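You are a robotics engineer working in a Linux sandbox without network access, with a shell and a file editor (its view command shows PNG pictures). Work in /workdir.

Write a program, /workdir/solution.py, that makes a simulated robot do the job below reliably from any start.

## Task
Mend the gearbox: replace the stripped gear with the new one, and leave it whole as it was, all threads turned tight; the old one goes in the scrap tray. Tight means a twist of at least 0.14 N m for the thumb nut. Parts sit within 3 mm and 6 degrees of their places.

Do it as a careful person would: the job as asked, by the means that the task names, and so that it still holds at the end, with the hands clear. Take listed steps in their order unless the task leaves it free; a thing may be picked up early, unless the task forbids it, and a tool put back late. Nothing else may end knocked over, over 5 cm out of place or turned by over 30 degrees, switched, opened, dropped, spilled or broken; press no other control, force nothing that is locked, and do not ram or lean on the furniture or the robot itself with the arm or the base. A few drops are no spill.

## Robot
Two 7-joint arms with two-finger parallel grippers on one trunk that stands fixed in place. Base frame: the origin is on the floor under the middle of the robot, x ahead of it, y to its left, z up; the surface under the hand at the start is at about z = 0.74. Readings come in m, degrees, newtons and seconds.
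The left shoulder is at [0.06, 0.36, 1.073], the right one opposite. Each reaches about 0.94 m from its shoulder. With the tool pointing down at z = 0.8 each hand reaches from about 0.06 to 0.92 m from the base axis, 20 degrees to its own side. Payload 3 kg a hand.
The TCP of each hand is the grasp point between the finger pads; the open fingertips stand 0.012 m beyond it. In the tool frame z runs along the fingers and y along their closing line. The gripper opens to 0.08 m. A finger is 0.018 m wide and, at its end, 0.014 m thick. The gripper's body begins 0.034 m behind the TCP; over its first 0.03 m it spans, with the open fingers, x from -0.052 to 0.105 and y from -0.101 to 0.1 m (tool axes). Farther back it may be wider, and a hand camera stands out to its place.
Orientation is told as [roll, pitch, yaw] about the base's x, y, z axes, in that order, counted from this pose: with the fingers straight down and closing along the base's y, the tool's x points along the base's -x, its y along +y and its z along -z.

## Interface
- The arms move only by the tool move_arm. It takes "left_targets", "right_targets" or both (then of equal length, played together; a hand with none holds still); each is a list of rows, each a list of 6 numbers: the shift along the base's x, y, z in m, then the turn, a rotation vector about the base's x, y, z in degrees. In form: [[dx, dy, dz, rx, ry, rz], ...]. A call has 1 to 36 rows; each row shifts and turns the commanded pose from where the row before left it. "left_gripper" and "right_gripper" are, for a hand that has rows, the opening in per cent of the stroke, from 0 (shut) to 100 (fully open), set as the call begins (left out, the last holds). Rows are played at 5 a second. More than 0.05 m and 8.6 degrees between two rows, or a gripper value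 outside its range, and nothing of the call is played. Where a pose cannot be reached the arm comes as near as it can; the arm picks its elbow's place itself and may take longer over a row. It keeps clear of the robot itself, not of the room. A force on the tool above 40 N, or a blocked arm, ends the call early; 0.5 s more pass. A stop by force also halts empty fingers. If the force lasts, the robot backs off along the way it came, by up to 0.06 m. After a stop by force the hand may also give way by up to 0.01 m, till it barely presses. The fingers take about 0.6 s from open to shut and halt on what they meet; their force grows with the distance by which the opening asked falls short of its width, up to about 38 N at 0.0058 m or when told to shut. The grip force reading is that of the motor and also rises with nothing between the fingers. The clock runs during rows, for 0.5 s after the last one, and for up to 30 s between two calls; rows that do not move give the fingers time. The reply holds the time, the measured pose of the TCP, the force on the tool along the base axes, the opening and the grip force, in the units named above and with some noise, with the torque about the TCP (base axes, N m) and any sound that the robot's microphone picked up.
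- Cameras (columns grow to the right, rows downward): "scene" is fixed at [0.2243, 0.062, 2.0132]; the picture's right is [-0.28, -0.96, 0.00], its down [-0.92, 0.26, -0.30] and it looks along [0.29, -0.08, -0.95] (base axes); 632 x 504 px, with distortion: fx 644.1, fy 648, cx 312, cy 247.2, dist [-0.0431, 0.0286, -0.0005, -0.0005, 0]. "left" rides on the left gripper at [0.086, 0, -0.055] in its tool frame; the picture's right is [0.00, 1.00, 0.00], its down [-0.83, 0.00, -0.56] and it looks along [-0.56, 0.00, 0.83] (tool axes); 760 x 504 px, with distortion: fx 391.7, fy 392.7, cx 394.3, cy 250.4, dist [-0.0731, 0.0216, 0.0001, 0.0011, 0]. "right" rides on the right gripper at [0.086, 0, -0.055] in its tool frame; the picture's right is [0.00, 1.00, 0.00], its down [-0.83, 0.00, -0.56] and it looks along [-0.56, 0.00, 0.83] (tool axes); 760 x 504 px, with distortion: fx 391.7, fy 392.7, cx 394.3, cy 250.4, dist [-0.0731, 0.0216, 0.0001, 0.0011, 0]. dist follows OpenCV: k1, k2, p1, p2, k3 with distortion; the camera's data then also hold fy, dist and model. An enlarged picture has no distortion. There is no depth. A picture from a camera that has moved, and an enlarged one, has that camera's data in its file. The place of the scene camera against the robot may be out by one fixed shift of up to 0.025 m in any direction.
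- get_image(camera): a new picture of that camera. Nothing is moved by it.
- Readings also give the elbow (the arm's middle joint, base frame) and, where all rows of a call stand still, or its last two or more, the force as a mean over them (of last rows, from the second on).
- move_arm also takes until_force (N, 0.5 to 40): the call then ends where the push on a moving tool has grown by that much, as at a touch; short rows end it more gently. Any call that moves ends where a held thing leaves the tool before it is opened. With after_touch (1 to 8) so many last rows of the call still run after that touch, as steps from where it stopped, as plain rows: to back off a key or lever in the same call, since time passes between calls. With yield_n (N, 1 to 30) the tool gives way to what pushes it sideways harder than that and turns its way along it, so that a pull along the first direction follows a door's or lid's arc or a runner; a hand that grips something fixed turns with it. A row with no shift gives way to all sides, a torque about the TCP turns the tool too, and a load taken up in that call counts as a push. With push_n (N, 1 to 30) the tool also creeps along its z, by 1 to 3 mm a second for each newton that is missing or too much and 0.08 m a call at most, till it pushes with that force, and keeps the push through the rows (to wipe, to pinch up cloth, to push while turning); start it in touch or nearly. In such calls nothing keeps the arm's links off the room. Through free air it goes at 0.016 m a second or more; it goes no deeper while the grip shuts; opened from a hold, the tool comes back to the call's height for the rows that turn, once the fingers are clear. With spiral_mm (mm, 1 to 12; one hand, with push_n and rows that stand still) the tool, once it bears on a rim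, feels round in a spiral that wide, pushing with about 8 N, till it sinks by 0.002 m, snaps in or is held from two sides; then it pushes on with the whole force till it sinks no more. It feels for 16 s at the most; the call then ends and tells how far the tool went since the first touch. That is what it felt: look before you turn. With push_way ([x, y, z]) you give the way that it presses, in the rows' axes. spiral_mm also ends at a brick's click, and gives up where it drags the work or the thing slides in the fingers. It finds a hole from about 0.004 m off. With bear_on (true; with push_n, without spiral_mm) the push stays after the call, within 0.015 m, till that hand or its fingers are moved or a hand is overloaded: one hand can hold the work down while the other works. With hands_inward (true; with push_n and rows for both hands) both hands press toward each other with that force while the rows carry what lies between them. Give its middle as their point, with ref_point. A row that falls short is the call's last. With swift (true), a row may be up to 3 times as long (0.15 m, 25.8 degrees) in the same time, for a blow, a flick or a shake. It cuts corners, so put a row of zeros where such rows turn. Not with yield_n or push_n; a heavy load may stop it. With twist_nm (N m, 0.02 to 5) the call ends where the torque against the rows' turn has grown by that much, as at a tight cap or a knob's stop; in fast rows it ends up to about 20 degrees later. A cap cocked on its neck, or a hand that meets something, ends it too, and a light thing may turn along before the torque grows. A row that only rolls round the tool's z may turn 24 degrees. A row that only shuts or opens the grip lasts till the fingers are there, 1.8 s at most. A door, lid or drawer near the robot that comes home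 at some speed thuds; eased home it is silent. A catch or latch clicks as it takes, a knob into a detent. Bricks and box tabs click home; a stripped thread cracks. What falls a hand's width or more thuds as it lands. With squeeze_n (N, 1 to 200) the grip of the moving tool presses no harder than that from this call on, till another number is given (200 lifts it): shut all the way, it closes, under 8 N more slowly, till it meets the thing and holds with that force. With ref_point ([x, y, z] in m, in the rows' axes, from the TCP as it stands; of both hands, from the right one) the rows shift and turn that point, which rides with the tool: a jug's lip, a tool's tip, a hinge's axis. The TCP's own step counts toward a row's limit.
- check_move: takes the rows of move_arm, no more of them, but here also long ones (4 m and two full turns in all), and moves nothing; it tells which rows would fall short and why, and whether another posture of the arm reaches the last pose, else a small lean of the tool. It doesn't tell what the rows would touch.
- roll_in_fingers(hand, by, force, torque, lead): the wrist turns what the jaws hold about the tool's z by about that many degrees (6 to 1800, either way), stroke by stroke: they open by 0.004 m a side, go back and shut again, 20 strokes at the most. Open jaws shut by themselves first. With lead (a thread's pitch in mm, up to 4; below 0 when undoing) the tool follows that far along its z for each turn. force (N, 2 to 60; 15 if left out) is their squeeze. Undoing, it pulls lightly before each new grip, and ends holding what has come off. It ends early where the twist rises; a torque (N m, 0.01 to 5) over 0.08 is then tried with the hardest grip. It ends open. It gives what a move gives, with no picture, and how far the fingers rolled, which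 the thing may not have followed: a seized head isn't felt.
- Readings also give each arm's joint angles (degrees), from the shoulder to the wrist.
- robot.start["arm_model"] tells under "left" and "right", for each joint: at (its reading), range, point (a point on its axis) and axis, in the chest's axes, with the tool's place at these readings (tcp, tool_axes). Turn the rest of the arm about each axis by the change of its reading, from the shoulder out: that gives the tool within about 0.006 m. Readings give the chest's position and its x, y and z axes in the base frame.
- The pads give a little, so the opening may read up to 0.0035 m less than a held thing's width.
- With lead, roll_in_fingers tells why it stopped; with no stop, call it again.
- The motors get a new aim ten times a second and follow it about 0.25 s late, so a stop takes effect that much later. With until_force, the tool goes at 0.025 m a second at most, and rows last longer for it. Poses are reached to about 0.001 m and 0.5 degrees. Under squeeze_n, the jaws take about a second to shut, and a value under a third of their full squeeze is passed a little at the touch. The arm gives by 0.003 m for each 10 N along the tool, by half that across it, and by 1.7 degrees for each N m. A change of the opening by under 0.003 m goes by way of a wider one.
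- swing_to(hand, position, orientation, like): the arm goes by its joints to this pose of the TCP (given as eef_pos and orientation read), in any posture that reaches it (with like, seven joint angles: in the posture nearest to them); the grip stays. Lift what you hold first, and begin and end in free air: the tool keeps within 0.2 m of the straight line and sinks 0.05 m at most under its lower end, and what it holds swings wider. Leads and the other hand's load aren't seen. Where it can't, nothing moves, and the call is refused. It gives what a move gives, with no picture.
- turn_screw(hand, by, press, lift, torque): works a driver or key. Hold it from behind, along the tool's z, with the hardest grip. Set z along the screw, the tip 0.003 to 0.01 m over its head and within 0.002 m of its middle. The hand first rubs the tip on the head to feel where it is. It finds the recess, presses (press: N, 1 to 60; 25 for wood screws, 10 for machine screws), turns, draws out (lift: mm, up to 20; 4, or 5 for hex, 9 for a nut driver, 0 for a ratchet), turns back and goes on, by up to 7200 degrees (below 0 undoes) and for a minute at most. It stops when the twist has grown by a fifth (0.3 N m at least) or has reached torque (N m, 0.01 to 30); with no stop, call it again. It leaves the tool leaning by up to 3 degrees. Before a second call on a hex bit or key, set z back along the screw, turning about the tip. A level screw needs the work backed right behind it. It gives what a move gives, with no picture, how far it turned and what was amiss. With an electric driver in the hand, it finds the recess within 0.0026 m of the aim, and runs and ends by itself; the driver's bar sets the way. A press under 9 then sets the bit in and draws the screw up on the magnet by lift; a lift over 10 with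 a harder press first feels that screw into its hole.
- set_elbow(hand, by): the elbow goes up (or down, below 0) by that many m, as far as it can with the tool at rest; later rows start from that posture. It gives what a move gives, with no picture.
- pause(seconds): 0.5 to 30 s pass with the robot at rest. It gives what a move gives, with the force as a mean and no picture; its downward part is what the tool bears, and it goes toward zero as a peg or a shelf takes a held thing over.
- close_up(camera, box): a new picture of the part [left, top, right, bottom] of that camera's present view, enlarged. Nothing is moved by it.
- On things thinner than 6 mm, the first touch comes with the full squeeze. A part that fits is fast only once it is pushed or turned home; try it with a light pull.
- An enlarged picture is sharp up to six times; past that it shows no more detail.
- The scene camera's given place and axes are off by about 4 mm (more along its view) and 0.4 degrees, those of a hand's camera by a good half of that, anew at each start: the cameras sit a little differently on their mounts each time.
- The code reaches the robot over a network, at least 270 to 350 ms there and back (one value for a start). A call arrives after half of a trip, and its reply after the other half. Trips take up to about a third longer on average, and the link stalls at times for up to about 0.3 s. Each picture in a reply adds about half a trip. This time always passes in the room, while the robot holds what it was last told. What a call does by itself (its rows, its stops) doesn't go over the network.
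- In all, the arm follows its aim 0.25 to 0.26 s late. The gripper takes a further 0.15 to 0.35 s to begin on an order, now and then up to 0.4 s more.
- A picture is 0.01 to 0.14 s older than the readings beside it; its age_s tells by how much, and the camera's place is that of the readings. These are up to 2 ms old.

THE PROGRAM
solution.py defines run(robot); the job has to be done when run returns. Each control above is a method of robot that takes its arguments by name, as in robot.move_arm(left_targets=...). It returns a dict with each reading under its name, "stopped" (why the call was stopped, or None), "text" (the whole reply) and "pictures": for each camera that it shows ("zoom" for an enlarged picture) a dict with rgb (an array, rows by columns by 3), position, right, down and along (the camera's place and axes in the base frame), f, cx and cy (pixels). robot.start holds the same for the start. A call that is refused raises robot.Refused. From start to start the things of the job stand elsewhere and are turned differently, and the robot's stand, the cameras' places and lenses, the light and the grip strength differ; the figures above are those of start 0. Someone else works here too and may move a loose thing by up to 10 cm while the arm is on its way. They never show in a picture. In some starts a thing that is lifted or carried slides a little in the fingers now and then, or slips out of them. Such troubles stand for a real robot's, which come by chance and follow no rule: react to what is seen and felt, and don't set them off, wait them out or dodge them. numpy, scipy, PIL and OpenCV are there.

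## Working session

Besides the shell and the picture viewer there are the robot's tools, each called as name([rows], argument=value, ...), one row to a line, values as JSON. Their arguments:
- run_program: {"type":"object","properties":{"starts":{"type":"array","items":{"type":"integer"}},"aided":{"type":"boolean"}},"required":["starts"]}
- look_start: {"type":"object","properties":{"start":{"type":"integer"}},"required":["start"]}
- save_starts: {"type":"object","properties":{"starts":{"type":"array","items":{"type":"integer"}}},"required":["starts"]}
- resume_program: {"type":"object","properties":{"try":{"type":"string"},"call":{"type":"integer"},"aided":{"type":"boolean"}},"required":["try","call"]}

Start 0 reads:
time_s: 0.0
left_eef_pos: [0.5052, 0.2232, 1.1145]
left_orientation: [0.0, 0.0, 0.0]
left_contact_force: [0.1, 0.4, -0.3]
left_torque: [0.01, 0.01, 0.02]
left_grip_width: 0.0799
left_grip_force: 0.0
left_joint angles: [8.5, -16.0, 7.9, 129.4, 2.4, 66.5, 15.2]
left_elbow: [0.0516, 0.3472, 1.401]
right_eef_pos: [0.6115, -0.2642, 1.0174]
right_orientation: [0.0, 0.0, 0.0]
right_contact_force: [0.1, 0.4, 0.0]
right_torque: [0.02, -0.01, -0.01]
right_grip_width: 0.0801
right_grip_force: 0.1
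right_joint angles: [5.9, 5.3, 4.0, 120.2, -0.5, 54.5, 10.2]
right_elbow: [0.1712, -0.341, 1.3798]
chest position: [0.0001, 0.0, 1.073]
chest axes: [[1.0, 0.0, 0.0], [0.0, 1.0, 0.0], [0.0, 0.0, 1.0]]
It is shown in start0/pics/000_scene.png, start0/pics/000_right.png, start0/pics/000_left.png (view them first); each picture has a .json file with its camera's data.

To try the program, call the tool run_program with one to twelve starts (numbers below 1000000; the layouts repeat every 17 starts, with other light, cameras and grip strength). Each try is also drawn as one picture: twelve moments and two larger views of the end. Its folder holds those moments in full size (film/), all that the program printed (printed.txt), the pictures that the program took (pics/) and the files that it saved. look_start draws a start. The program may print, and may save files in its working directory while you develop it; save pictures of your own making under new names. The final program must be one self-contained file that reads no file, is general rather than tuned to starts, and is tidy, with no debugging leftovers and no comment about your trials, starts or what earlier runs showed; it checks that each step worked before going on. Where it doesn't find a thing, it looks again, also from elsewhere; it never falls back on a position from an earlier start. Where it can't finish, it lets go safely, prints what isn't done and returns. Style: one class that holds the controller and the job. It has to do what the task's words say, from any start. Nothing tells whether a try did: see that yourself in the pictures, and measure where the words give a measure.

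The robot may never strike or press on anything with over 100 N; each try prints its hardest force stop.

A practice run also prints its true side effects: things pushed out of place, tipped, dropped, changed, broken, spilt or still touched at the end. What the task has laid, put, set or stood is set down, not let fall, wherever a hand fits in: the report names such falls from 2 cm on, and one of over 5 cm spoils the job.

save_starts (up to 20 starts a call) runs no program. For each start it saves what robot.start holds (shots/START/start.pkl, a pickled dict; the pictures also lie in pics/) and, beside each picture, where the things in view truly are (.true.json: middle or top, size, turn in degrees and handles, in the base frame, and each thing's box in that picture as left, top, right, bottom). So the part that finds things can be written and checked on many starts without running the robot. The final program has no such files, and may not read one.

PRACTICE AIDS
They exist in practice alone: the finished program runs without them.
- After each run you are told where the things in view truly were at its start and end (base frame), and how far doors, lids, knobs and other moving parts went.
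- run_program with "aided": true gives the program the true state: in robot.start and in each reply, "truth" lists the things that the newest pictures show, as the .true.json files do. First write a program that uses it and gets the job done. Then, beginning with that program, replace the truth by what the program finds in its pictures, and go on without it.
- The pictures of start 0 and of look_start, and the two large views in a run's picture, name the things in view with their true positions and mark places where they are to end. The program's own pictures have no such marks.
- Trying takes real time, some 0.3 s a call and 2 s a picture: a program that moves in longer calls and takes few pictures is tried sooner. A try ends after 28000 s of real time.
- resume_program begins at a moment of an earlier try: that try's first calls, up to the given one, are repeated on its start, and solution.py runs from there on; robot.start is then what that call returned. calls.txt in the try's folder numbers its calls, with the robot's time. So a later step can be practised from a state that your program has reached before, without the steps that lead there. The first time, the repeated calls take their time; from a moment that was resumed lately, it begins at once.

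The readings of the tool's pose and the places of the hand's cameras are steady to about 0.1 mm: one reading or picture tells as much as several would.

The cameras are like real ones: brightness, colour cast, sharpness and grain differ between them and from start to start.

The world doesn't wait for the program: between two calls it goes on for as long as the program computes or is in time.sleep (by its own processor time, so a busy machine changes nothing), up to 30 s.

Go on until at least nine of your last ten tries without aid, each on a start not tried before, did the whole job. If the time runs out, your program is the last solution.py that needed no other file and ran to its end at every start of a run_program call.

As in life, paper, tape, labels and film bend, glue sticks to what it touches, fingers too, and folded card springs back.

```bash
cd /workdir; ls -laR . | head -50; cat start0/pics/*.json; nproc; python3 -c "import cv2, scipy, numpy; print(cv2.__version__, scipy.__version__, numpy.__version__)"
```

```text
.:
total 16
drwxr-xr-x  4 agent agent 4096 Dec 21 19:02 .
drwxr-xr-x 22 root  root  4096 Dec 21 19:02 ..
drwxr-xr-x  2 agent agent 4096 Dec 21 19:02 pics
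drwxr-xr-x  3 agent agent 4096 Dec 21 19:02 start0

./pics:
total 8
drwxr-xr-x 2 agent agent 4096 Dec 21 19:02 .
drwxr-xr-x 4 agent agent 4096 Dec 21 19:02 ..

./start0:
total 12
drwxr-xr-x 3 agent agent 4096 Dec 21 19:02 .
drwxr-xr-x 4 agent agent 4096 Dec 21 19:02 ..
drwxr-xr-x 2 agent agent 4096 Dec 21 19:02 pics

./start0/pics:
total 1364
drwxr-xr-x 2 agent agent   4096 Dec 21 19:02 .
drwxr-xr-x 3 agent agent   4096 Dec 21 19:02 ..
-rw-r--r-- 1 agent agent    273 Jan  1  1970 000_left.json
-rw-r--r-- 1 agent agent 462084 Jan  1  1970 000_left.png
-rw-r--r-- 1 agent agent    273 Jan  1  1970 000_right.json
-rw-r--r-- 1 agent agent 496663 Jan  1  1970 000_right.png
-rw-r--r-- 1 agent agent    278 Jan  1  1970 000_scene.json
-rw-r--r-- 1 agent agent 411573 Jan  1  1970 000_scene.png
{"position": [0.4202, 0.2228, 1.1681], "right": [0.0008, 1.0, 0.0009], "down": [0.8273, -0.0011, 0.5618], "along": [0.5618, 0.0003, -0.8273], "f": 391.7, "cx": 394.3, "cy": 250.4, "fy": 392.7, "dist": [-0.0731, 0.0216, 0.0001, 0.0011, 0], "model": "radial", "age_s": 0.042}{"position": [0.5264, -0.2632, 1.0717], "right": [0.0007, 1.0, 0.0011], "down": [0.8271, -0.0012, 0.5621], "along": [0.5621, 0.0005, -0.8271], "f": 391.7, "cx": 394.3, "cy": 250.4, "fy": 392.7, "dist": [-0.0731, 0.0216, 0.0001, 0.0011, 0], "model": "radial", "age_s": 0.04}{"position": [0.2243, 0.062, 2.0132], "right": [-0.2762, -0.9611, 0.0], "down": [-0.9168, 0.2635, -0.3002], "along": [0.2885, -0.0829, -0.9539], "f": 644.1, "cx": 312.0, "cy": 247.2, "fy": 648.0, "dist": [-0.0431, 0.0286, -0.0005, -0.0005, 0], "model": "radial", "age_s": 0.092}2
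4.12.0 1.16.1 2.3.5
```

View /workdir/start0/pics/000_scene.png

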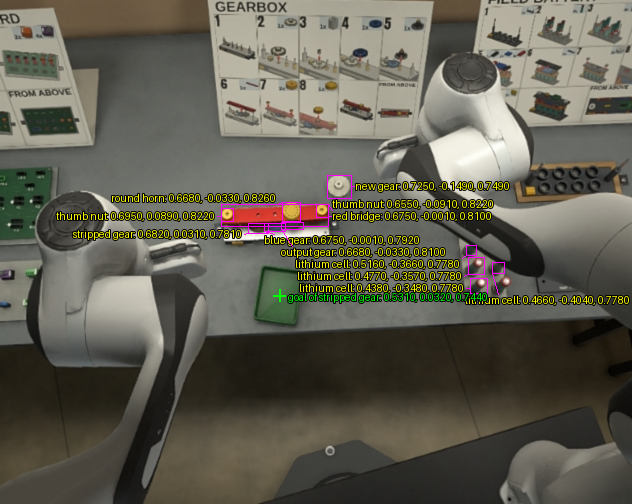

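View /workdir/start0/pics/000_right.png

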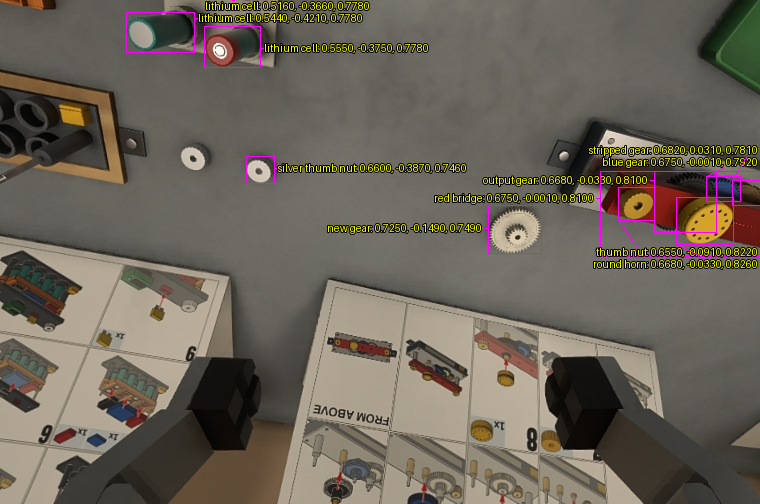

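View /workdir/start0/pics/000_left.png

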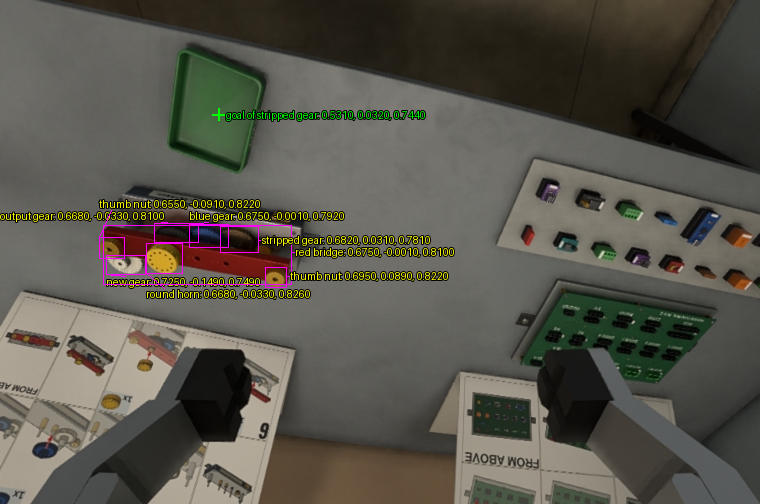

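save_starts(starts=[0,1,2,3,4,5,6,7,8,9,10,11,12,13,14,15,16])

```text
shots/0: start.pkl, pics/000_scene.true.json, pics/000_right.true.json, pics/000_left.true.json
shots/1: start.pkl, pics/000_scene.true.json, pics/000_right.true.json, pics/000_left.true.json
shots/2: start.pkl, pics/000_scene.true.json, pics/000_right.true.json, pics/000_left.true.json
shots/3: start.pkl, pics/000_scene.true.json, pics/000_right.true.json, pics/000_left.true.json
shots/4: start.pkl, pics/000_scene.true.json, pics/000_right.true.json, pics/000_left.true.json
shots/5: start.pkl, pics/000_scene.true.json, pics/000_right.true.json, pics/000_left.true.json
shots/6: start.pkl, pics/000_scene.true.json, pics/000_right.true.json, pics/000_left.true.json
shots/7: start.pkl, pics/000_scene.true.json, pics/000_right.true.json, pics/000_left.true.json
shots/8: start.pkl, pics/000_scene.true.json, pics/000_right.true.json, pics/000_left.true.json
shots/9: start.pkl, pics/000_scene.true.json, pics/000_right.true.json, pics/000_left.true.json
shots/10: start.pkl, pics/000_scene.true.json, pics/000_right.true.json, pics/000_left.true.json
shots/11: start.pkl, pics/000_scene.true.json, pics/000_right.true.json, pics/000_left.true.json
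shots/12: start.pkl, pics/000_scene.true.json, pics/000_right.true.json, pics/000_left.true.json
shots/13: start.pkl, pics/000_scene.true.json, pics/000_right.true.json, pics/000_left.true.json
shots/14: start.pkl, pics/000_scene.true.json, pics/000_right.true.json, pics/000_left.true.json
shots/15: start.pkl, pics/000_scene.true.json, pics/000_right.true.json, pics/000_left.true.json
shots/16: start.pkl, pics/000_scene.true.json, pics/000_right.true.json, pics/000_left.true.json
```

```bash
cd /workdir; ls -R shots/0; cat shots/0/pics/000_scene.true.json; echo; cat shots/0/pics/000_right.true.json; python3 -c "
import pickle
s=pickle.load(open('shots/0/start.pkl','rb'))
for k,v in s.items():
    if k=='pictures':
        for c,p in v.items(): print(c,{a:(b if a!='rgb' else b.shape) for a,b in p.items()})
    else: print(k,v)
"
```

```text
shots/0:
pics
start.pkl

shots/0/pics:
000_left.json
000_left.png
000_left.true.json
000_right.json
000_right.png
000_right.true.json
000_scene.json
000_scene.png
000_scene.true.json
{"time_s": 0.0, "things": [{"name": "new gear", "centre": [0.725, -0.149, 0.749], "size": [0.048, 0.048, 0.018], "yaw": 80.0, "tilt": 0, "foot_top_z": [0.74, 0.758], "box": [327, 175, 351, 198]}, {"name": "blue gear", "centre": [0.675, -0.001, 0.792], "size": [0.048, 0.048, 0.021], "yaw": -103.0, "tilt": 0, "foot_top_z": [0.782, 0.803], "box": [264, 223, 285, 231]}, {"name": "output gear", "centre": [0.668, -0.033, 0.81], "size": [0.048, 0.048, 0.036], "yaw": -103.0, "tilt": 0, "foot_top_z": [0.792, 0.828], "box": [281, 222, 303, 229]}, {"name": "red bridge", "centre": [0.675, -0.001, 0.81], "size": [0.208, 0.03, 0.012], "yaw": -103.0, "tilt": 0, "foot_top_z": [0.804, 0.816], "box": [221, 204, 328, 226]}, {"name": "thumb nut", "centre": [0.695, 0.089, 0.822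], "size": [0.022, 0.021, 0.012], "yaw": -103.0, "tilt": 0, "foot_top_z": [0.816, 0.828], "box": [221, 208, 233, 221]}, {"name": "thumb nut", "centre": [0.655, -0.091, 0.822], "size": [0.022, 0.021, 0.012], "yaw": -103.0, "tilt": 0, "foot_top_z": [0.816, 0.828], "box": [316, 204, 328, 217]}, {"name": "round horn", "centre": [0.668, -0.033, 0.826], "size": [0.034, 0.034, 0.013], "yaw": -103.0, "tilt": 0, "foot_top_z": [0.819, 0.832], "box": [282, 202, 300, 221]}, {"name": "stripped gear", "centre": [0.682, 0.031, 0.781], "size": [0.048, 0.048, 0.018], "yaw": -103.0, "tilt": 0, "foot_top_z": [0.772, 0.79], "box": [248, 223, 268, 233]}, {"name": "scrap tray", "top": [0.531, 0.032, 0.744], "size": [0.1, 0.076], "yaw": 157.0}, {"name": "lithium cell", "centre": [0.555, -0.375, 0.778], "size": [0.018, 0.018, 0.065], "yaw": -103.0, "tilt": 0, "foot_top_z": [0.746, 0.811]}, {"name": "lithium cell", "centre": [0.516, -0.366, 0.778], "size": [0.018, 0.018, 0.065], "yaw": -103.0, "tilt": 180, "foot_top_z": [0.746, 0.811], "box": [466, 245, 476, 255]}, {"name": "lithium cell", "centre": [0.477, -0.357, 0.778], "size": [0.018, 0.018, 0.065], "yaw": -103.0, "tilt": 0, "foot_top_z": [0.746, 0.811], "box": [468, 257, 484, 274]}, {"name": "lithium cell", "centre": [0.544, -0.421, 0.778], "size": [0.018, 0.018, 0.065], "yaw": -103.0, "tilt": 180, "foot_top_z": [0.746, 0.811]}, {"name": "silver thumb nut", "centre": [0.66, -0.387, 0.746], "size": [0.022, 0.021, 0.012], "yaw": -103.0, "tilt": 0, "foot_top_z": [0.74, 0.752]}, {"name": "lithium cell", "centre": [0.438, -0.348, 0.778], "size": [0.018, 0.018, 0.065], "yaw": -103.0, "tilt": 0, "foot_top_z": [0.746, 0.811], "box": [470, 278, 487, 293]}, {"name": "lithium cell", "centre": [0.466, -0.404, 0.778], "size": [0.018, 0.018, 0.065], "yaw":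 -103.0, "tilt": 0, "foot_top_z": [0.746, 0.811], "box": [492, 262, 504, 273]}]}
{"time_s": 0.0, "things": [{"name": "new gear", "centre": [0.725, -0.149, 0.749], "size": [0.048, 0.048, 0.018], "yaw": 80.0, "tilt": 0, "foot_top_z": [0.74, 0.758], "box": [488, 205, 541, 253]}, {"name": "blue gear", "centre": [0.675, -0.001, 0.792], "size": [0.048, 0.048, 0.021], "yaw": -103.0, "tilt": 0, "foot_top_z": [0.782, 0.803], "box": [706, 176, 740, 201]}, {"name": "output gear", "centre": [0.668, -0.033, 0.81], "size": [0.048, 0.048, 0.036], "yaw": -103.0, "tilt": 0, "foot_top_z": [0.792, 0.828], "box": [654, 171, 716, 232]}, {"name": "red bridge", "centre": [0.675, -0.001, 0.81], "size": [0.208, 0.03, 0.012], "yaw": -103.0, "tilt": 0, "foot_top_z": [0.804, 0.816], "box": [600, 171, 797, 256]}, {"name": "thumb nut", "centre": [0.695, 0.089, 0.822], "size": [0.022, 0.021, 0.012], "yaw": -103.0, "tilt": 0, "foot_top_z": [0.816, 0.828]}, {"name": "thumb nut", "centre": [0.655, -0.091, 0.822], "size": [0.022, 0.021, 0.012], "yaw": -103.0, "tilt": 0, "foot_top_z": [0.816, 0.828], "box": [618, 187, 654, 220]}, {"name": "round horn", "centre": [0.668, -0.033, 0.826], "size": [0.034, 0.034, 0.013], "yaw": -103.0, "tilt": 0, "foot_top_z": [0.819, 0.832], "box": [676, 197, 733, 244]}, {"name": "stripped gear", "centre": [0.682, 0.031, 0.781], "size": [0.048, 0.048, 0.018], "yaw": -103.0, "tilt": 0, "foot_top_z": [0.772, 0.79], "box": [732, 180, 763, 205]}, {"name": "scrap tray", "top": [0.531, 0.032, 0.744], "size": [0.1, 0.076], "yaw": 157.0}, {"name": "lithium cell", "centre": [0.555, -0.375, 0.778], "size": [0.018, 0.018, 0.065], "yaw": -103.0, "tilt": 0, "foot_top_z": [0.746, 0.811], "box": [204, 26, 260, 67]}, {"name": "lithium cell", "centre": [0.516, -0.366, 0.778], "size": [0.018, 0.018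, 0.065], "yaw": -103.0, "tilt": 180, "foot_top_z": [0.746, 0.811], "box": [205, -21, 263, -5]}, {"name": "lithium cell", "centre": [0.477, -0.357, 0.778], "size": [0.018, 0.018, 0.065], "yaw": -103.0, "tilt": 0, "foot_top_z": [0.746, 0.811]}, {"name": "lithium cell", "centre": [0.544, -0.421, 0.778], "size": [0.018, 0.018, 0.065], "yaw": -103.0, "tilt": 180, "foot_top_z": [0.746, 0.811], "box": [126, 12, 194, 52]}, {"name": "silver thumb nut", "centre": [0.66, -0.387, 0.746], "size": [0.022, 0.021, 0.012], "yaw": -103.0, "tilt": 0, "foot_top_z": [0.74, 0.752], "box": [246, 156, 274, 183]}, {"name": "lithium cell", "centre": [0.438, -0.348, 0.778], "size": [0.018, 0.018, 0.065], "yaw": -103.0, "tilt": 0, "foot_top_z": [0.746, 0.811]}, {"name": "lithium cell", "centre": [0.466, -0.404, 0.778], "size": [0.018, 0.018, 0.065], "yaw": -103.0, "tilt": 0, "foot_top_z": [0.746, 0.811]}]}stopped None
text time_s: 0.0
left_eef_pos: [0.5052, 0.2232, 1.1145]
left_orientation: [0.0, 0.0, 0.0]
left_contact_force: [0.1, 0.4, -0.3]
left_torque: [0.01, 0.01, 0.02]
left_grip_width: 0.0799
left_grip_force: 0.0
left_joint angles: [8.5, -16.0, 7.9, 129.4, 2.4, 66.5, 15.2]
left_elbow: [0.0516, 0.3472, 1.401]
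right_eef_pos: [0.6115, -0.2642, 1.0174]
right_orientation: [0.0, 0.0, 0.0]
right_contact_force: [0.1, 0.4, 0.0]
right_torque: [0.02, -0.01, -0.01]
right_grip_width: 0.0801
right_grip_force: 0.1
right_joint angles: [5.9, 5.3, 4.0, 120.2, -0.5, 54.5, 10.2]
right_elbow: [0.1712, -0.341, 1.3798]
chest position: [0.0001, 0.0, 1.073]
chest axes: [[1.0, 0.0, 0.0], [0.0, 1.0, 0.0], [0.0, 0.0, 1.0]]
time_s 0.0
left_eef_pos [0.5052, 0.2232, 1.1145]
left_orientation [0.0, 0.0, 0.0]
left_contact_force [0.1, 0.4, -0.3]
left_torque [0.01, 0.01, 0.02]
left_grip_width 0.0799
left_grip_force 0.0
left_joint angles [8.5, -16.0, 7.9, 129.4, 2.4, 66.5, 15.2]
left_elbow [0.0516, 0.3472, 1.401]
right_eef_pos [0.6115, -0.2642, 1.0174]
right_orientation [0.0, 0.0, 0.0]
right_contact_force [0.1, 0.4, 0.0]
right_torque [0.02, -0.01, -0.01]
right_grip_width 0.0801
right_grip_force 0.1
right_joint angles [5.9, 5.3, 4.0, 120.2, -0.5, 54.5, 10.2]
right_elbow [0.1712, -0.341, 1.3798]
chest position [0.0001, 0.0, 1.073]
chest axes [[1.0, 0.0, 0.0], [0.0, 1.0, 0.0], [0.0, 0.0, 1.0]]
scene {'position': array([0.2243, 0.062 , 2.0132]), 'right': array([-0.2762, -0.9611,  0.    ]), 'down': array([-0.9168,  0.2635, -0.3002]), 'along': array([ 0.2885, -0.0829, -0.9539]), 'f': 644.1, 'cx': 312.0, 'cy': 247.2, 'fy': 648.0, 'dist': array([-0.0431,  0.0286, -0.0005, -0.0005,  0.    ]), 'model': 'radial', 'age_s': 0.092, 'rgb': (504, 632, 3)}
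right {'position': array([ 0.5264, -0.2632,  1.0717]), 'right': array([7.0e-04, 1.0e+00, 1.1e-03]), 'down': array([ 0.8271, -0.0012,  0.5621]), 'along': array([ 5.621e-01,  5.000e-04, -8.271e-01]), 'f': 391.7, 'cx': 394.3, 'cy': 250.4, 'fy': 392.7, 'dist': array([-0.0731,  0.0216,  0.0001,  0.0011,  0.    ]), 'model': 'radial', 'age_s': 0.04, 'rgb': (504, 760, 3)}
left {'position': array([0.4202, 0.2228, 1.1681]), 'right': array([8.e-04, 1.e+00, 9.e-04]), 'down': array([ 0.8273, -0.0011,  0.5618]), 'along': array([ 5.618e-01,  3.000e-04, -8.273e-01]), 'f': 391.7, 'cx': 394.3, 'cy': 250.4, 'fy': 392.7, 'dist': array([-0.0731,  0.0216,  0.0001,  0.0011,  0.    ]), 'model': 'radial', 'age_s': 0.042, 'rgb': (504, 760, 3)}
arm_model {'left': {'at': [8.54, -16.02, 7.88, 129.43, 2.37, 66.47, 15.18], 'range': [[-164.0, 164.0], [-99.0, 99.0], [-164.0, 164.0], [6.0, 174.0], [-164.0, 164.0], [-33.0, 179.0], [-209.0, 119.0]], 'point': [[0.06, 0.36, 0.0], [0.06, 0.36, 0.0], [-0.0263, 0.3729, 0.3037], [0.0497, 0.3501, 0.3263], [0.4204, 0.2461, 0.2485], [0.4204, 0.2461, 0.2485], [0.5053, 0.223, 0.1415]], 'axis': [[0.0, 0.0, -1.0], [0.1484, 0.9889, 0.0], [0.273, -0.041, -0.9611], [0.2774, 0.96, 0.0379], [-0.8849, 0.24, 0.3993], [0.2617, 0.9652, 0.0], [0.0001, 0.0, 1.0]], 'slides': [False, False, False, False, False, False, False], 'tcp': [0.5053, 0.223, 0.0415], 'tool_axes': [[-1.0, -0.0001, 0.0001], [-0.0001, 1.0, 0.0], [-0.0001, 0.0, -1.0]]}, 'right': {'at': [5.89, 5.29, 4.04, 120.19, -0.46, 54.53, 10.18], 'range': [[-164.0, 164.0], [-99.0, 99.0], [-164.0, 164.0], [6.0, 174.0], [-164.0, 164.0], [-33.0, 179.0], [-209.0, 119.0]], 'point': [[0.06, -0.36, 0.0], [0.06, -0.36, 0.0], [0.089, -0.357, 0.3147], [0.1699, -0.3428, 0.3071], [0.525, -0.2797, 0.1514], [0.525, -0.2797, 0.1514], [0.6115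, -0.2642, 0.0444]], 'axis': [[0.0, 0.0, 1.0], [-0.1026, 0.9947, 0.0], [0.0918, 0.0095, 0.9957], [-0.1722, 0.985, 0.0065], [0.8015, 0.144, -0.5804], [-0.1768, 0.9843, 0.0], [-0.0002, 0.0, -1.0]], 'slides': [False, False, False, False, False, False, False], 'tcp': [0.6115, -0.2642, -0.0556], 'tool_axes': [[-1.0, 0.0, 0.0002], [-0.0001, 1.0, 0.0], [-0.0002, 0.0, -1.0]]}}
```

```bash
cd /workdir; python3 -c "
import pickle,cv2,numpy as np
ims=[]
for i in range(17):
    s=pickle.load(open(f'shots/{i}/start.pkl','rb'))
    im=s['pictures']['scene']['rgb'][:,:,::-1].copy()
    print(i,im.shape,s['pictures']['scene']['position'],s['left_eef_pos'],s['right_eef_pos'],s['left_orientation'],s['right_orientation'],s['pictures']['left']['rgb'].shape,s['pictures']['left']['f'])
    im=cv2.resize(im,(632,504))
    cv2.putText(im,str(i),(10,490),0,1,(0,255,255),2)
    ims.append(im)
ims.append(ims[0]*0)
for k in range(3):
    cv2.imwrite(f'pics/scenes{k}.png',np.vstack([np.hstack(ims[6*k:6*k+3]),np.hstack(ims[6*k+3:6*k+6])]))
"
```

```text
0 (504, 632, 3) [0.2243 0.062  2.0132] [0.5052, 0.2232, 1.1145] [0.6115, -0.2642, 1.0174] [0.0, 0.0, 0.0] [0.0, 0.0, 0.0] (504, 760, 3) 391.7
1 (504, 632, 3) [ 0.4037 -0.1476  1.6815] [0.576, 0.1227, 1.0406] [0.5541, -0.3498, 1.0174] [0.0, 0.0, 0.0] [0.0, 0.0, 0.0] (504, 760, 3) 391.7
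2 (504, 632, 3) [ 0.4151 -0.0228  1.7329] [0.5449, 0.1521, 1.1047] [0.5767, -0.2795, 1.0583] [0.0, 0.0, 0.0] [0.0, 0.0, 0.0] (504, 760, 3) 391.7
3 (504, 632, 3) [0.4778 0.2837 1.6727] [0.5578, 0.3029, 1.0602] [0.5066, -0.1531, 1.0389] [0.0, 0.0, 0.0] [0.0, 0.0, 0.0] (504, 760, 3) 391.7
4 (504, 632, 3) [ 0.5002 -0.147   1.711 ] [0.614, 0.1286, 1.0954] [0.5317, -0.3264, 1.0918] [0.0, 0.0, 0.0] [0.0, 0.0, 0.0] (504, 760, 3) 391.7
5 (504, 632, 3) [0.3    0.4865 1.3386] [0.5697, 0.098, 1.108] [0.5331, -0.3586, 1.0934] [0.0, 0.0, 0.0] [0.0, 0.0, 0.0] (504, 760, 3) 391.7
6 (504, 632, 3) [0.5499 0.1791 1.6933] [0.6193, 0.2857, 1.0398] [0.5007, -0.2115, 1.1054] [0.0, 0.0, 0.0] [0.0, 0.0, 0.0] (504, 760, 3) 391.7
7 (504, 632, 3) [ 0.3552 -0.0298  1.7106] [0.5493, 0.1857, 1.0145] [0.5785, -0.3787, 1.0582] [0.0, 0.0, 0.0] [0.0, 0.0, 0.0] (504, 760, 3) 391.7
8 (504, 632, 3) [0.3995 0.1418 1.6986] [0.5221, 0.2514, 1.1071] [0.612, -0.3032, 1.0677] [0.0, 0.0, 0.0] [0.0, 0.0, 0.0] (504, 760, 3) 391.7
9 (504, 632, 3) [ 0.4599 -0.0942  1.6689] [0.6319, 0.1982, 1.1092] [0.6141, -0.3288, 1.0324] [0.0, 0.0, 0.0] [0.0, 0.0, 0.1] (504, 760, 3) 391.7
10 (504, 632, 3) [0.7337 0.5467 1.382 ] [0.5487, 0.1019, 1.0371] [0.4566, -0.3316, 1.1156] [0.0, 0.0, 0.0] [0.0, 0.0, 0.0] (504, 760, 3) 391.7
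11 (504, 632, 3) [ 0.3928 -0.0291  1.6799] [0.5971, 0.2326, 1.0523] [0.6271, -0.2671, 1.1064] [0.0, 0.0, 0.0] [0.0, 0.0, 0.0] (504, 760, 3) 391.7
12 (504, 632, 3) [0.4714 0.0396 1.6981] [0.5838, 0.1982, 1.0781] [0.5688, -0.3779, 1.1064] [0.0, 0.0, 0.0] [0.0, 0.0, 0.0] (504, 760, 3) 391.7
13 (504, 632, 3) [0.4165 0.0532 1.6762] [0.5745, 0.2723, 1.1173] [0.5311, -0.1686, 1.0132] [0.0, 0.0, 0.0] [0.0, 0.0, 0.0] (504, 760, 3) 391.7
14 (504, 632, 3) [0.3943 0.064  1.6631] [0.5333, 0.1975, 1.0754] [0.6353, -0.2802, 1.1] [0.0, 0.0, 0.0] [0.0, 0.0, 0.0] (504, 760, 3) 391.7
15 (504, 632, 3) [ 0.368  -0.1273  1.6723] [0.5426, 0.1263, 1.0883] [0.5309, -0.2516, 1.1221] [0.0, 0.0, 0.0] [0.0, 0.0, 0.0] (504, 760, 3) 391.7
16 (504, 632, 3) [0.4078 0.1301 1.6905] [0.4504, 0.2477, 1.0519] [0.6204, -0.3052, 1.0851] [0.0, 0.0, 0.0] [0.0, 0.0, 0.0] (504, 760, 3) 391.7
```

View /workdir/pics/scenes0.png

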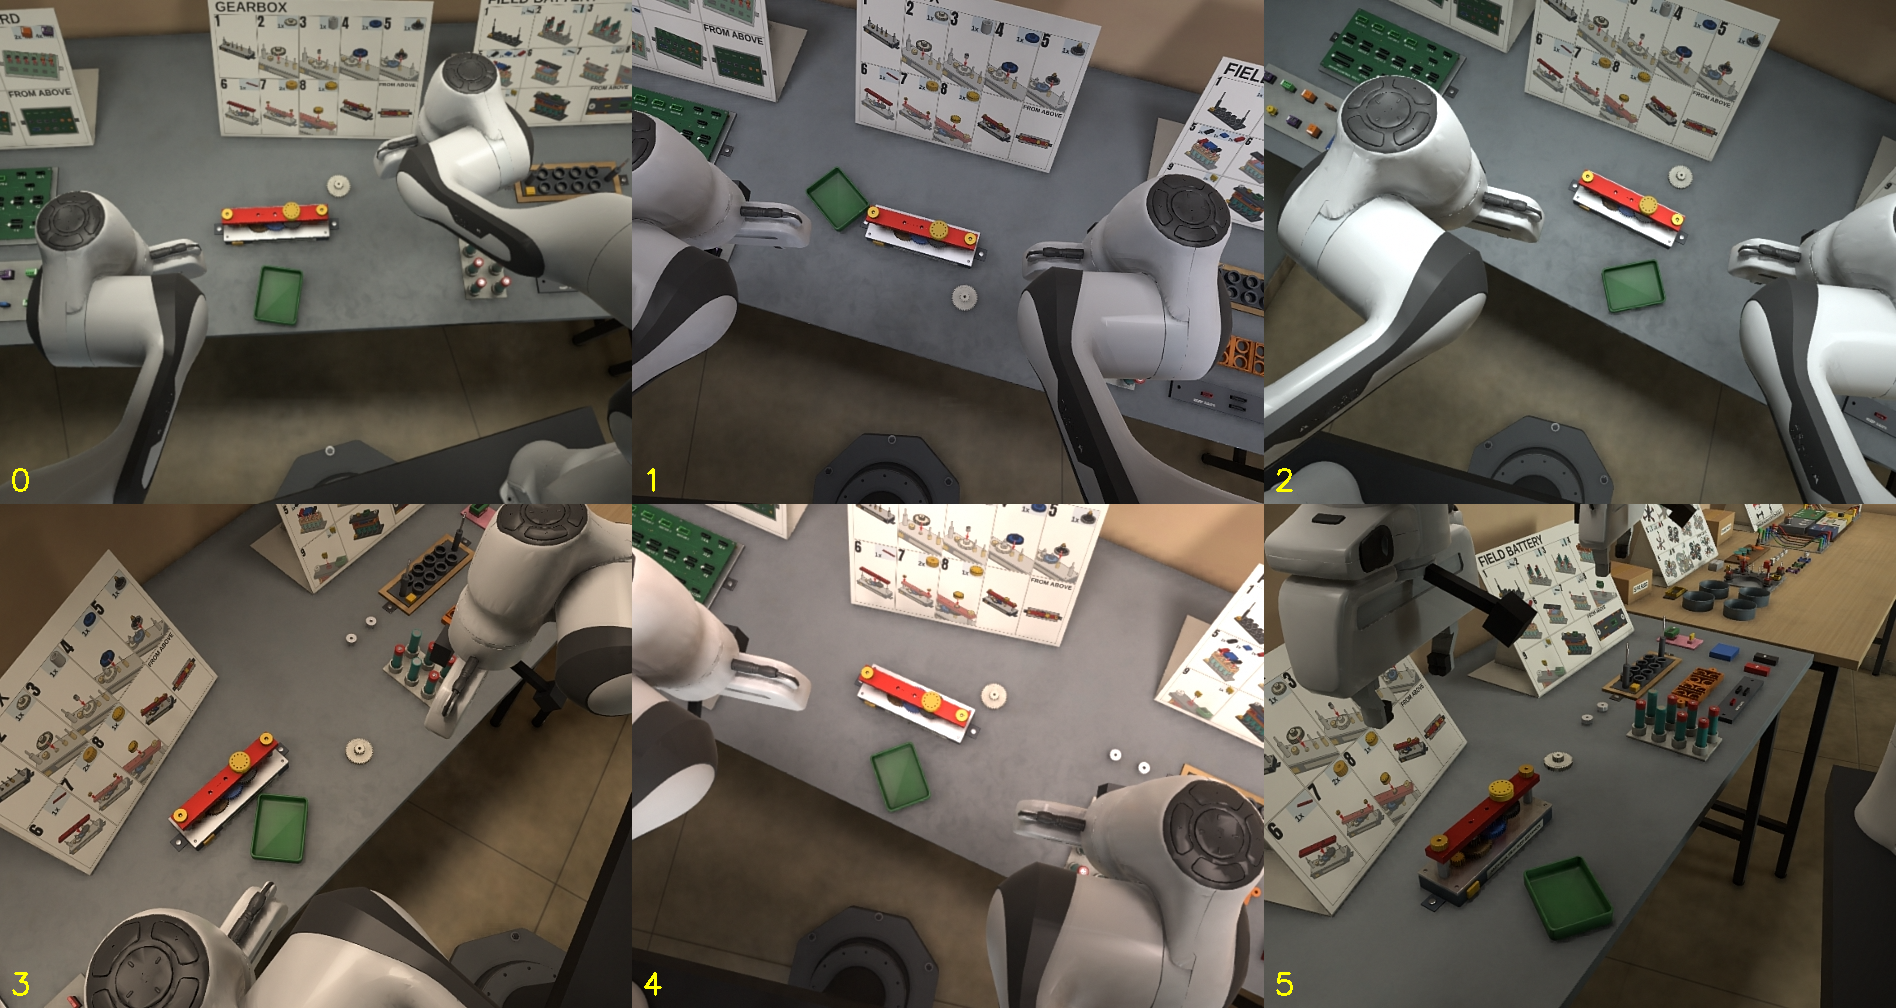

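View /workdir/pics/scenes1.png

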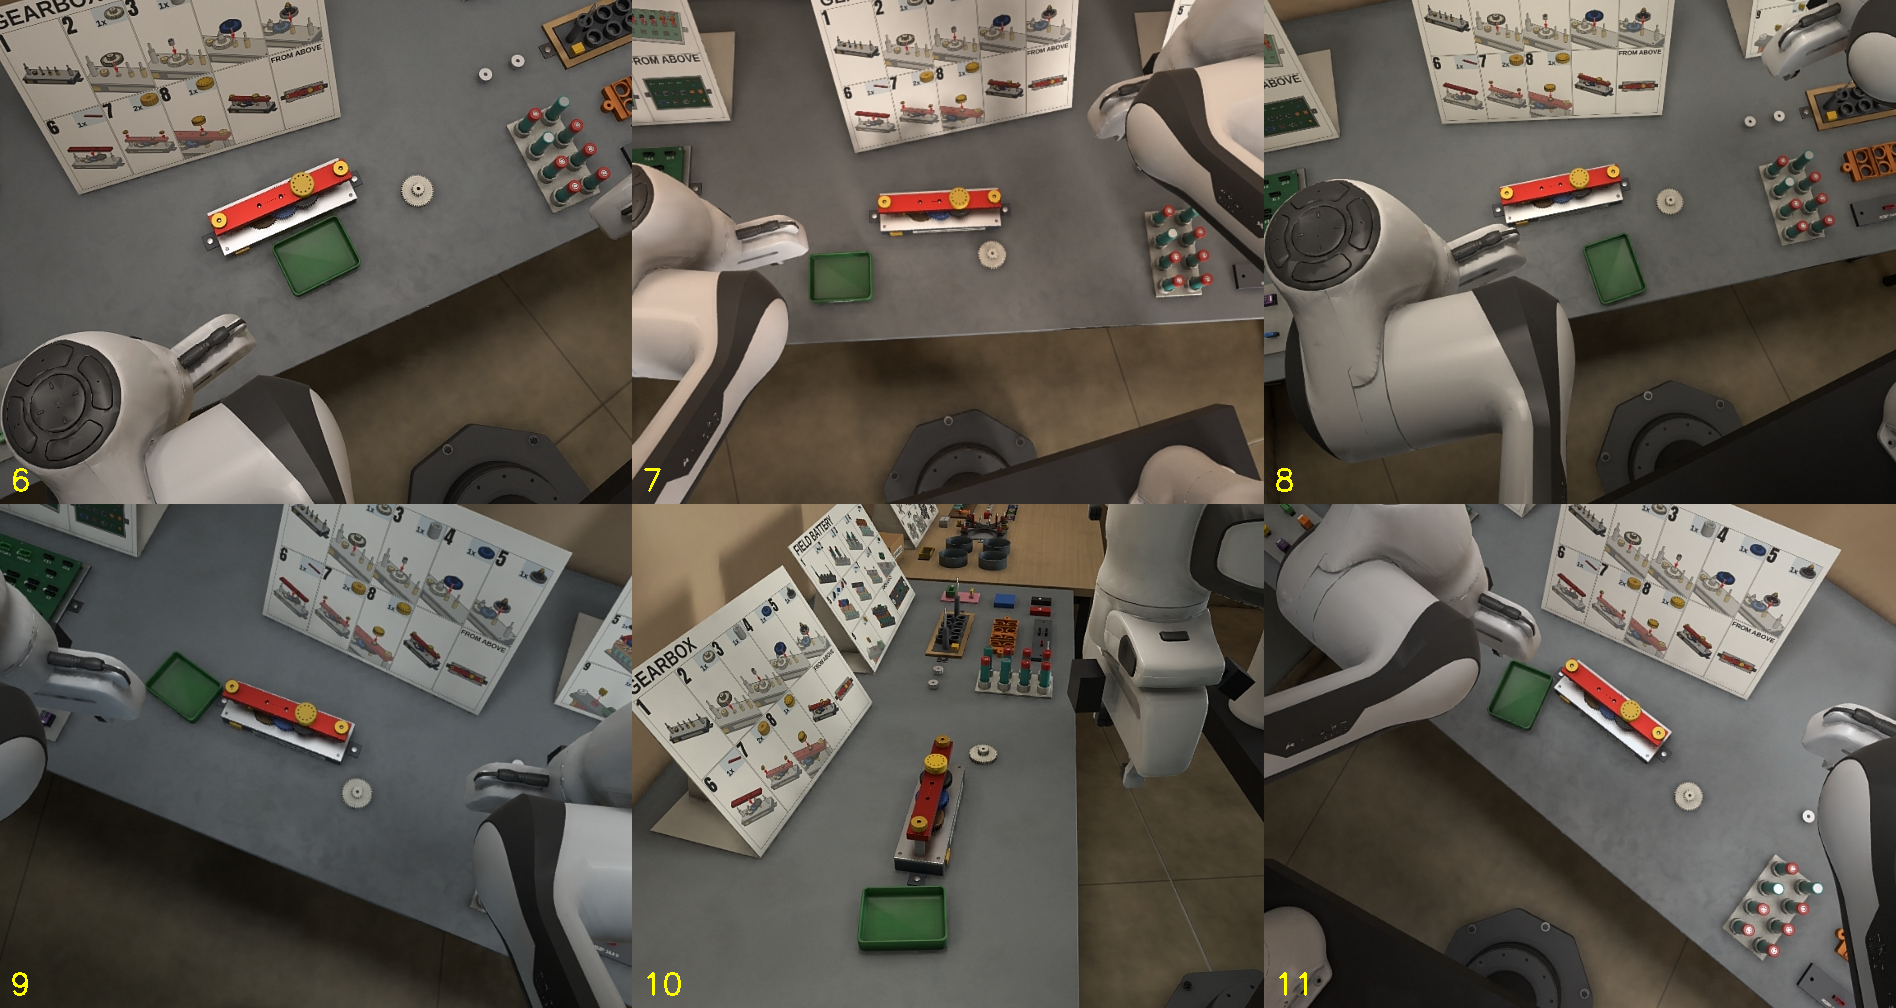

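View /workdir/pics/scenes2.png

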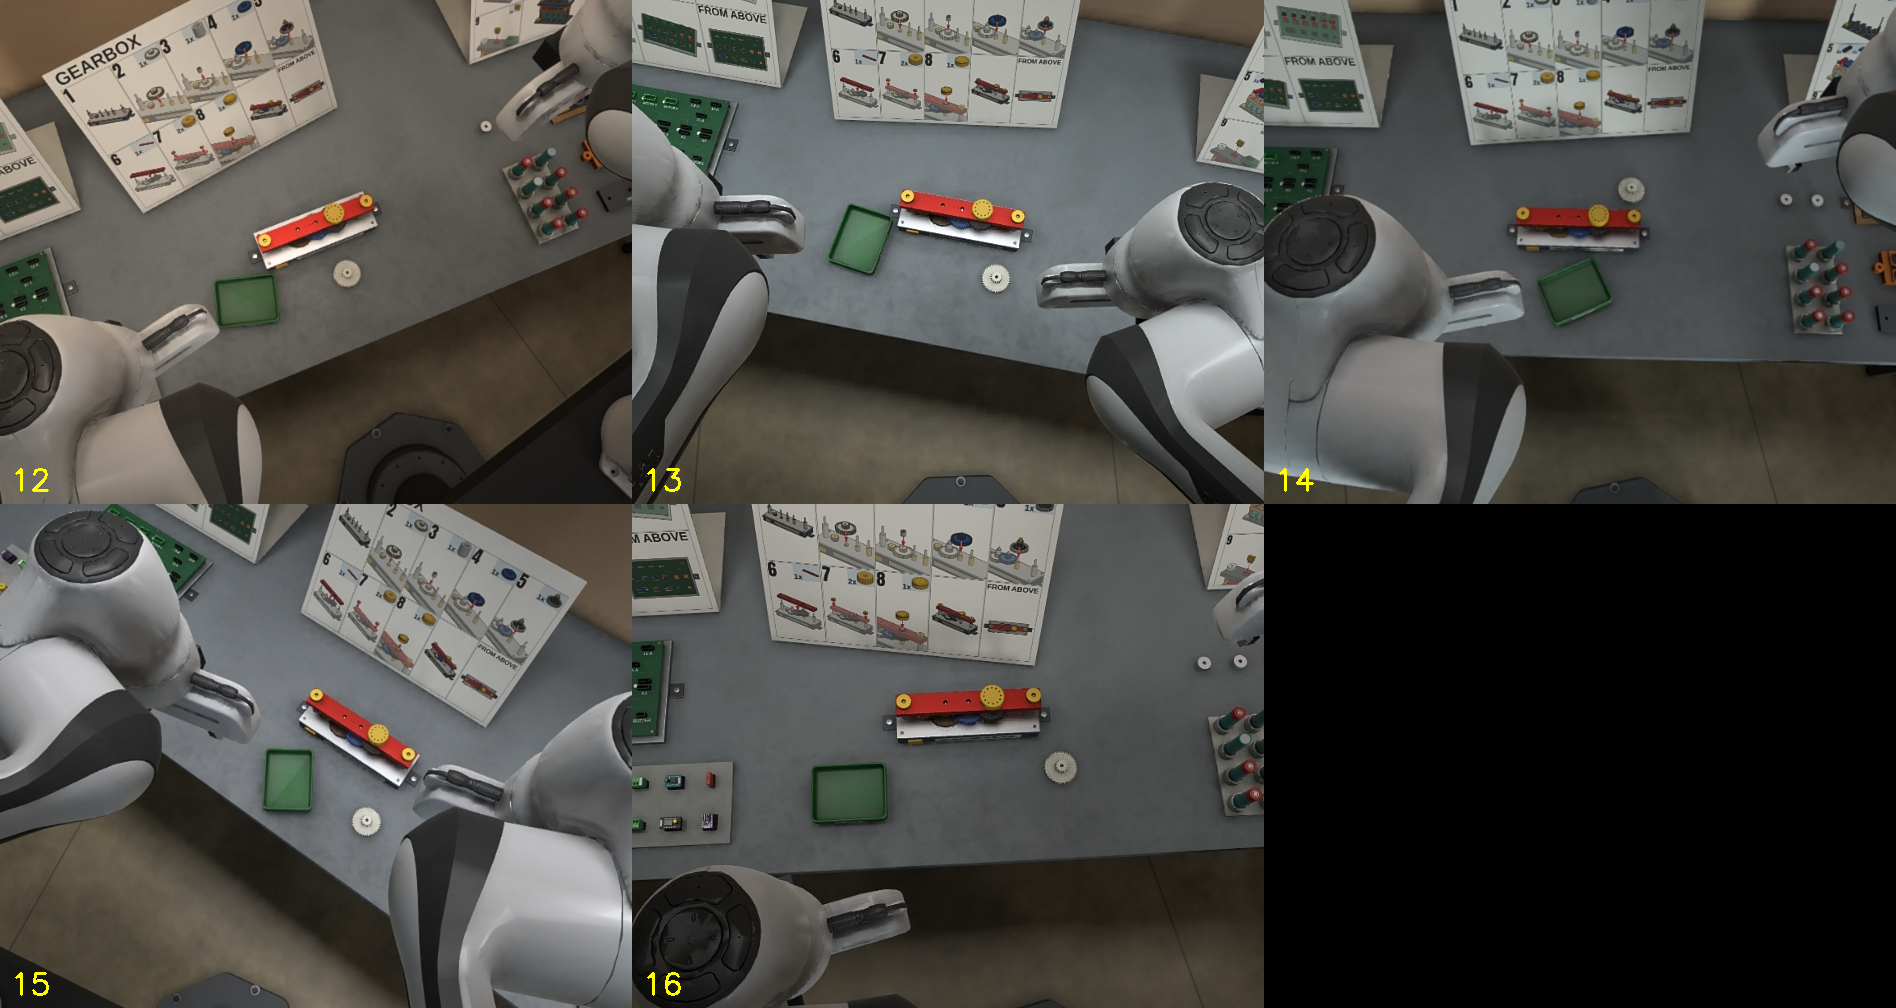

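```bash
cd /workdir; python3 -c "
import json,numpy as np
for i in range(17):
    T={}
    for c in ['scene','left','right']:
        for t in json.load(open(f'shots/{i}/pics/000_{c}.true.json'))['things']:
            T[(t['name'],tuple(t.get('centre',t.get('top'))))]=t
    b=[t for (n,_),t in T.items() if n=='red bridge'][0]
    c=np.array(b['centre']);a=np.radians(b['yaw']);R=np.array([[np.cos(a),np.sin(a)],[-np.sin(a),np.cos(a)]])
    print(i,'bridge',c,b['yaw'])
    for (n,p),t in T.items():
        if 'gear' in n or n in('scrap tray','round horn','thumb nut'):
            print('    ',n,np.round(R@(np.array(p[:2])-c[:2]),3),p[2],t['size'],round(t['yaw']-b['yaw']),t.get('tilt')) if (i<2 or n in('new gear','scrap tray','stripped gear')) else 0
    print('    others',set(n for (n,_) in T if not('gear' in n or n in('scrap tray','round horn','thumb nut','red bridge'))))
"
```

```text
0 bridge [ 0.675 -0.001  0.81 ] -103.0
     new gear [0.133 0.082] 0.749 [0.048, 0.048, 0.018] 183 0
     blue gear [0. 0.] 0.792 [0.048, 0.048, 0.021] 0 0
     output gear [0.033 0.   ] 0.81 [0.048, 0.048, 0.036] 0 0
     thumb nut [-0.092 -0.001] 0.822 [0.022, 0.021, 0.012] 0 0
     thumb nut [0.092 0.001] 0.822 [0.022, 0.021, 0.012] 0 0
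     round horn [0.033 0.   ] 0.826 [0.034, 0.034, 0.013] 0 0
     stripped gear [-0.033 -0.   ] 0.781 [0.048, 0.048, 0.018] 0 0
     scrap tray [ 0.    -0.148] 0.744 [0.1, 0.076] 260 None
    others {'lithium cell', 'silver thumb nut'}
1 bridge [ 0.675 -0.101  0.81 ] -103.0
     new gear [ 0.11  -0.092] 0.749 [0.048, 0.048, 0.018] 185 0
     blue gear [0. 0.] 0.792 [0.048, 0.048, 0.021] 0 0
     output gear [0.033 0.   ] 0.81 [0.048, 0.048, 0.036] 0 0
     thumb nut [-0.092 -0.001] 0.822 [0.022, 0.021, 0.012] 0 0
     thumb nut [0.091 0.001] 0.822 [0.022, 0.021, 0.012] 0 0
     round horn [0.033 0.   ] 0.826 [0.034, 0.034, 0.013] 0 0
     stripped gear [-0.034 -0.001] 0.781 [0.048, 0.048, 0.018] 0 0
     scrap tray [-0.187  0.028] 0.744 [0.1, 0.076] 146 None
    others {'lithium cell'}
2 bridge [ 0.725 -0.051  0.81 ] -103.0
     new gear [0.064 0.113] 0.749 [0.048, 0.048, 0.018] 79 0
     stripped gear [-0.034 -0.001] 0.781 [0.048, 0.048, 0.018] 0 0
     scrap tray [ 0.075 -0.133] 0.744 [0.1, 0.076] 218 None
    others {'lithium cell'}
3 bridge [0.775 0.049 0.81 ] -103.0
     new gear [ 0.214 -0.101] 0.749 [0.048, 0.048, 0.018] -26 0
     stripped gear [-0.034 -0.001] 0.781 [0.048, 0.048, 0.018] 0 0
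     scrap tray [ 0.016 -0.105] 0.744 [0.1, 0.076] 219 None
    others {'spacer sleeve', 'lithium cell'}
4 bridge [ 0.725 -0.051  0.81 ] -103.0
     new gear [0.125 0.079] 0.749 [0.048, 0.048, 0.018] 38 0
     stripped gear [-0.034 -0.001] 0.781 [0.048, 0.048, 0.018] 0 0
     scrap tray [ 0.032 -0.136] 0.744 [0.1, 0.076] -45 None
    others {'lithium cell'}
5 bridge [ 0.625 -0.101  0.81 ] -103.0
     new gear [0.235 0.041] 0.749 [0.048, 0.048, 0.018] 116 0
     stripped gear [-0.033 -0.   ] 0.781 [0.048, 0.048, 0.018] 0 0
     scrap tray [-0.023 -0.145] 0.744 [0.1, 0.076] 55 None
    others {'lithium cell'}
6 bridge [0.775 0.049 0.81 ] -103.0
     new gear [ 0.199 -0.056] 0.749 [0.048, 0.048, 0.018] 7 0
     stripped gear [-0.033 -0.   ] 0.781 [0.048, 0.048, 0.018] 0 0
     scrap tray [ 0.017 -0.086] 0.744 [0.1, 0.076] 183 None
    others {'motor driver module', 'spacer sleeve', 'lithium cell', 'red fuse'}
7 bridge [ 0.625 -0.101  0.81 ] -103.0
     new gear [ 0.089 -0.082] 0.749 [0.048, 0.048, 0.018] 74 0
     stripped gear [-0.034 -0.001] 0.781 [0.048, 0.048, 0.018] 0 0
     scrap tray [-0.18  -0.111] 0.744 [0.1, 0.076] 0 None
     scrap tray [-0.18  -0.111] 0.751 [0.11, 0.085, 0.022] 0 0
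    others {'motor driver module', 'radio module', 'lithium cell', 'red fuse', 'regulator module'}
8 bridge [0.675 0.049 0.81 ] -103.0
     new gear [ 0.192 -0.05 ] 0.749 [0.048, 0.048, 0.018] -14 0
     stripped gear [-0.034 -0.001] 0.781 [0.048, 0.048, 0.018] 0 0
     scrap tray [ 0.066 -0.151] 0.744 [0.1, 0.076] 97 None
    others {'lithium cell', 'silver thumb nut'}
9 bridge [ 0.775 -0.001  0.81 ] -103.0
     new gear [ 0.149 -0.068] 0.749 [0.048, 0.048, 0.018] 124 0
     stripped gear [-0.034 -0.001] 0.781 [0.048, 0.048, 0.018] 0 0
     scrap tray [-0.192 -0.006] 0.744 [0.1, 0.076] -15 None
    others {'lithium cell'}
10 bridge [ 0.725 -0.101  0.81 ] -103.0
     new gear [ 0.168 -0.058] 0.749 [0.048, 0.048, 0.018] -29 0
     stripped gear [-0.034 -0.001] 0.781 [0.048, 0.048, 0.018] 0 0
     scrap tray [-0.189  0.001] 0.744 [0.1, 0.076] 101 None
     scrap tray [-0.189  0.001] 0.751 [0.11, 0.085, 0.022] 101 0
    others {'motor driver module', 'spacer sleeve', 'lithium cell'}
11 bridge [0.675 0.049 0.81 ] -103.0
     new gear [ 0.197 -0.032] 0.749 [0.048, 0.048, 0.018] -52 0
     stripped gear [-0.034 -0.001] 0.781 [0.048, 0.048, 0.018] 0 0
     scrap tray [-0.148 -0.081] 0.744 [0.1, 0.076] -73 None
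     scrap tray [-0.148 -0.081] 0.751 [0.11, 0.085, 0.022] -73 0
    others {'lithium cell', 'silver thumb nut'}
12 bridge [ 0.675 -0.101  0.81 ] -103.0
     new gear [ 0.024 -0.092] 0.749 [0.048, 0.048, 0.018] 173 0
     stripped gear [-0.033 -0.   ] 0.781 [0.048, 0.048, 0.018] 0 0
     scrap tray [-0.16  -0.073] 0.744 [0.1, 0.076] -15 None
    others {'motor driver module', 'lithium cell', 'radio module', 'red fuse'}
13 bridge [ 0.725 -0.001  0.81 ] -103.0
     new gear [ 0.078 -0.089] 0.749 [0.048, 0.048, 0.018] 253 0
     stripped gear [-0.034 -0.001] 0.781 [0.048, 0.048, 0.018] 0 0
     scrap tray [-0.166 -0.067] 0.744 [0.1, 0.076] 83 None
    others {'lithium cell'}
14 bridge [ 0.725 -0.001  0.81 ] -103.0
     new gear [0.095 0.083] 0.749 [0.048, 0.048, 0.018] 19 0
     stripped gear [-0.033 -0.   ] 0.781 [0.048, 0.048, 0.018] 0 0
     scrap tray [-0.004 -0.112] 0.744 [0.1, 0.076] 25 None
    others {'lithium cell'}
15 bridge [ 0.725 -0.051  0.81 ] -103.0
     new gear [ 0.094 -0.113] 0.749 [0.048, 0.048, 0.018] 272 0
     stripped gear [-0.033 -0.   ] 0.781 [0.048, 0.048, 0.018] 0 0
     scrap tray [-0.058 -0.132] 0.744 [0.1, 0.076] -56 None
     scrap tray [-0.058 -0.132] 0.751 [0.11, 0.085, 0.022] -56 0
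    others {'lithium cell'}
16 bridge [ 0.725 -0.001  0.81 ] -103.0
     new gear [ 0.136 -0.086] 0.749 [0.048, 0.048, 0.018] 222 0
     stripped gear [-0.034 -0.001] 0.781 [0.048, 0.048, 0.018] 0 0
     scrap tray [-0.18  -0.111] 0.744 [0.1, 0.076] 0 None
    others {'spacer sleeve', 'lithium cell'}
```

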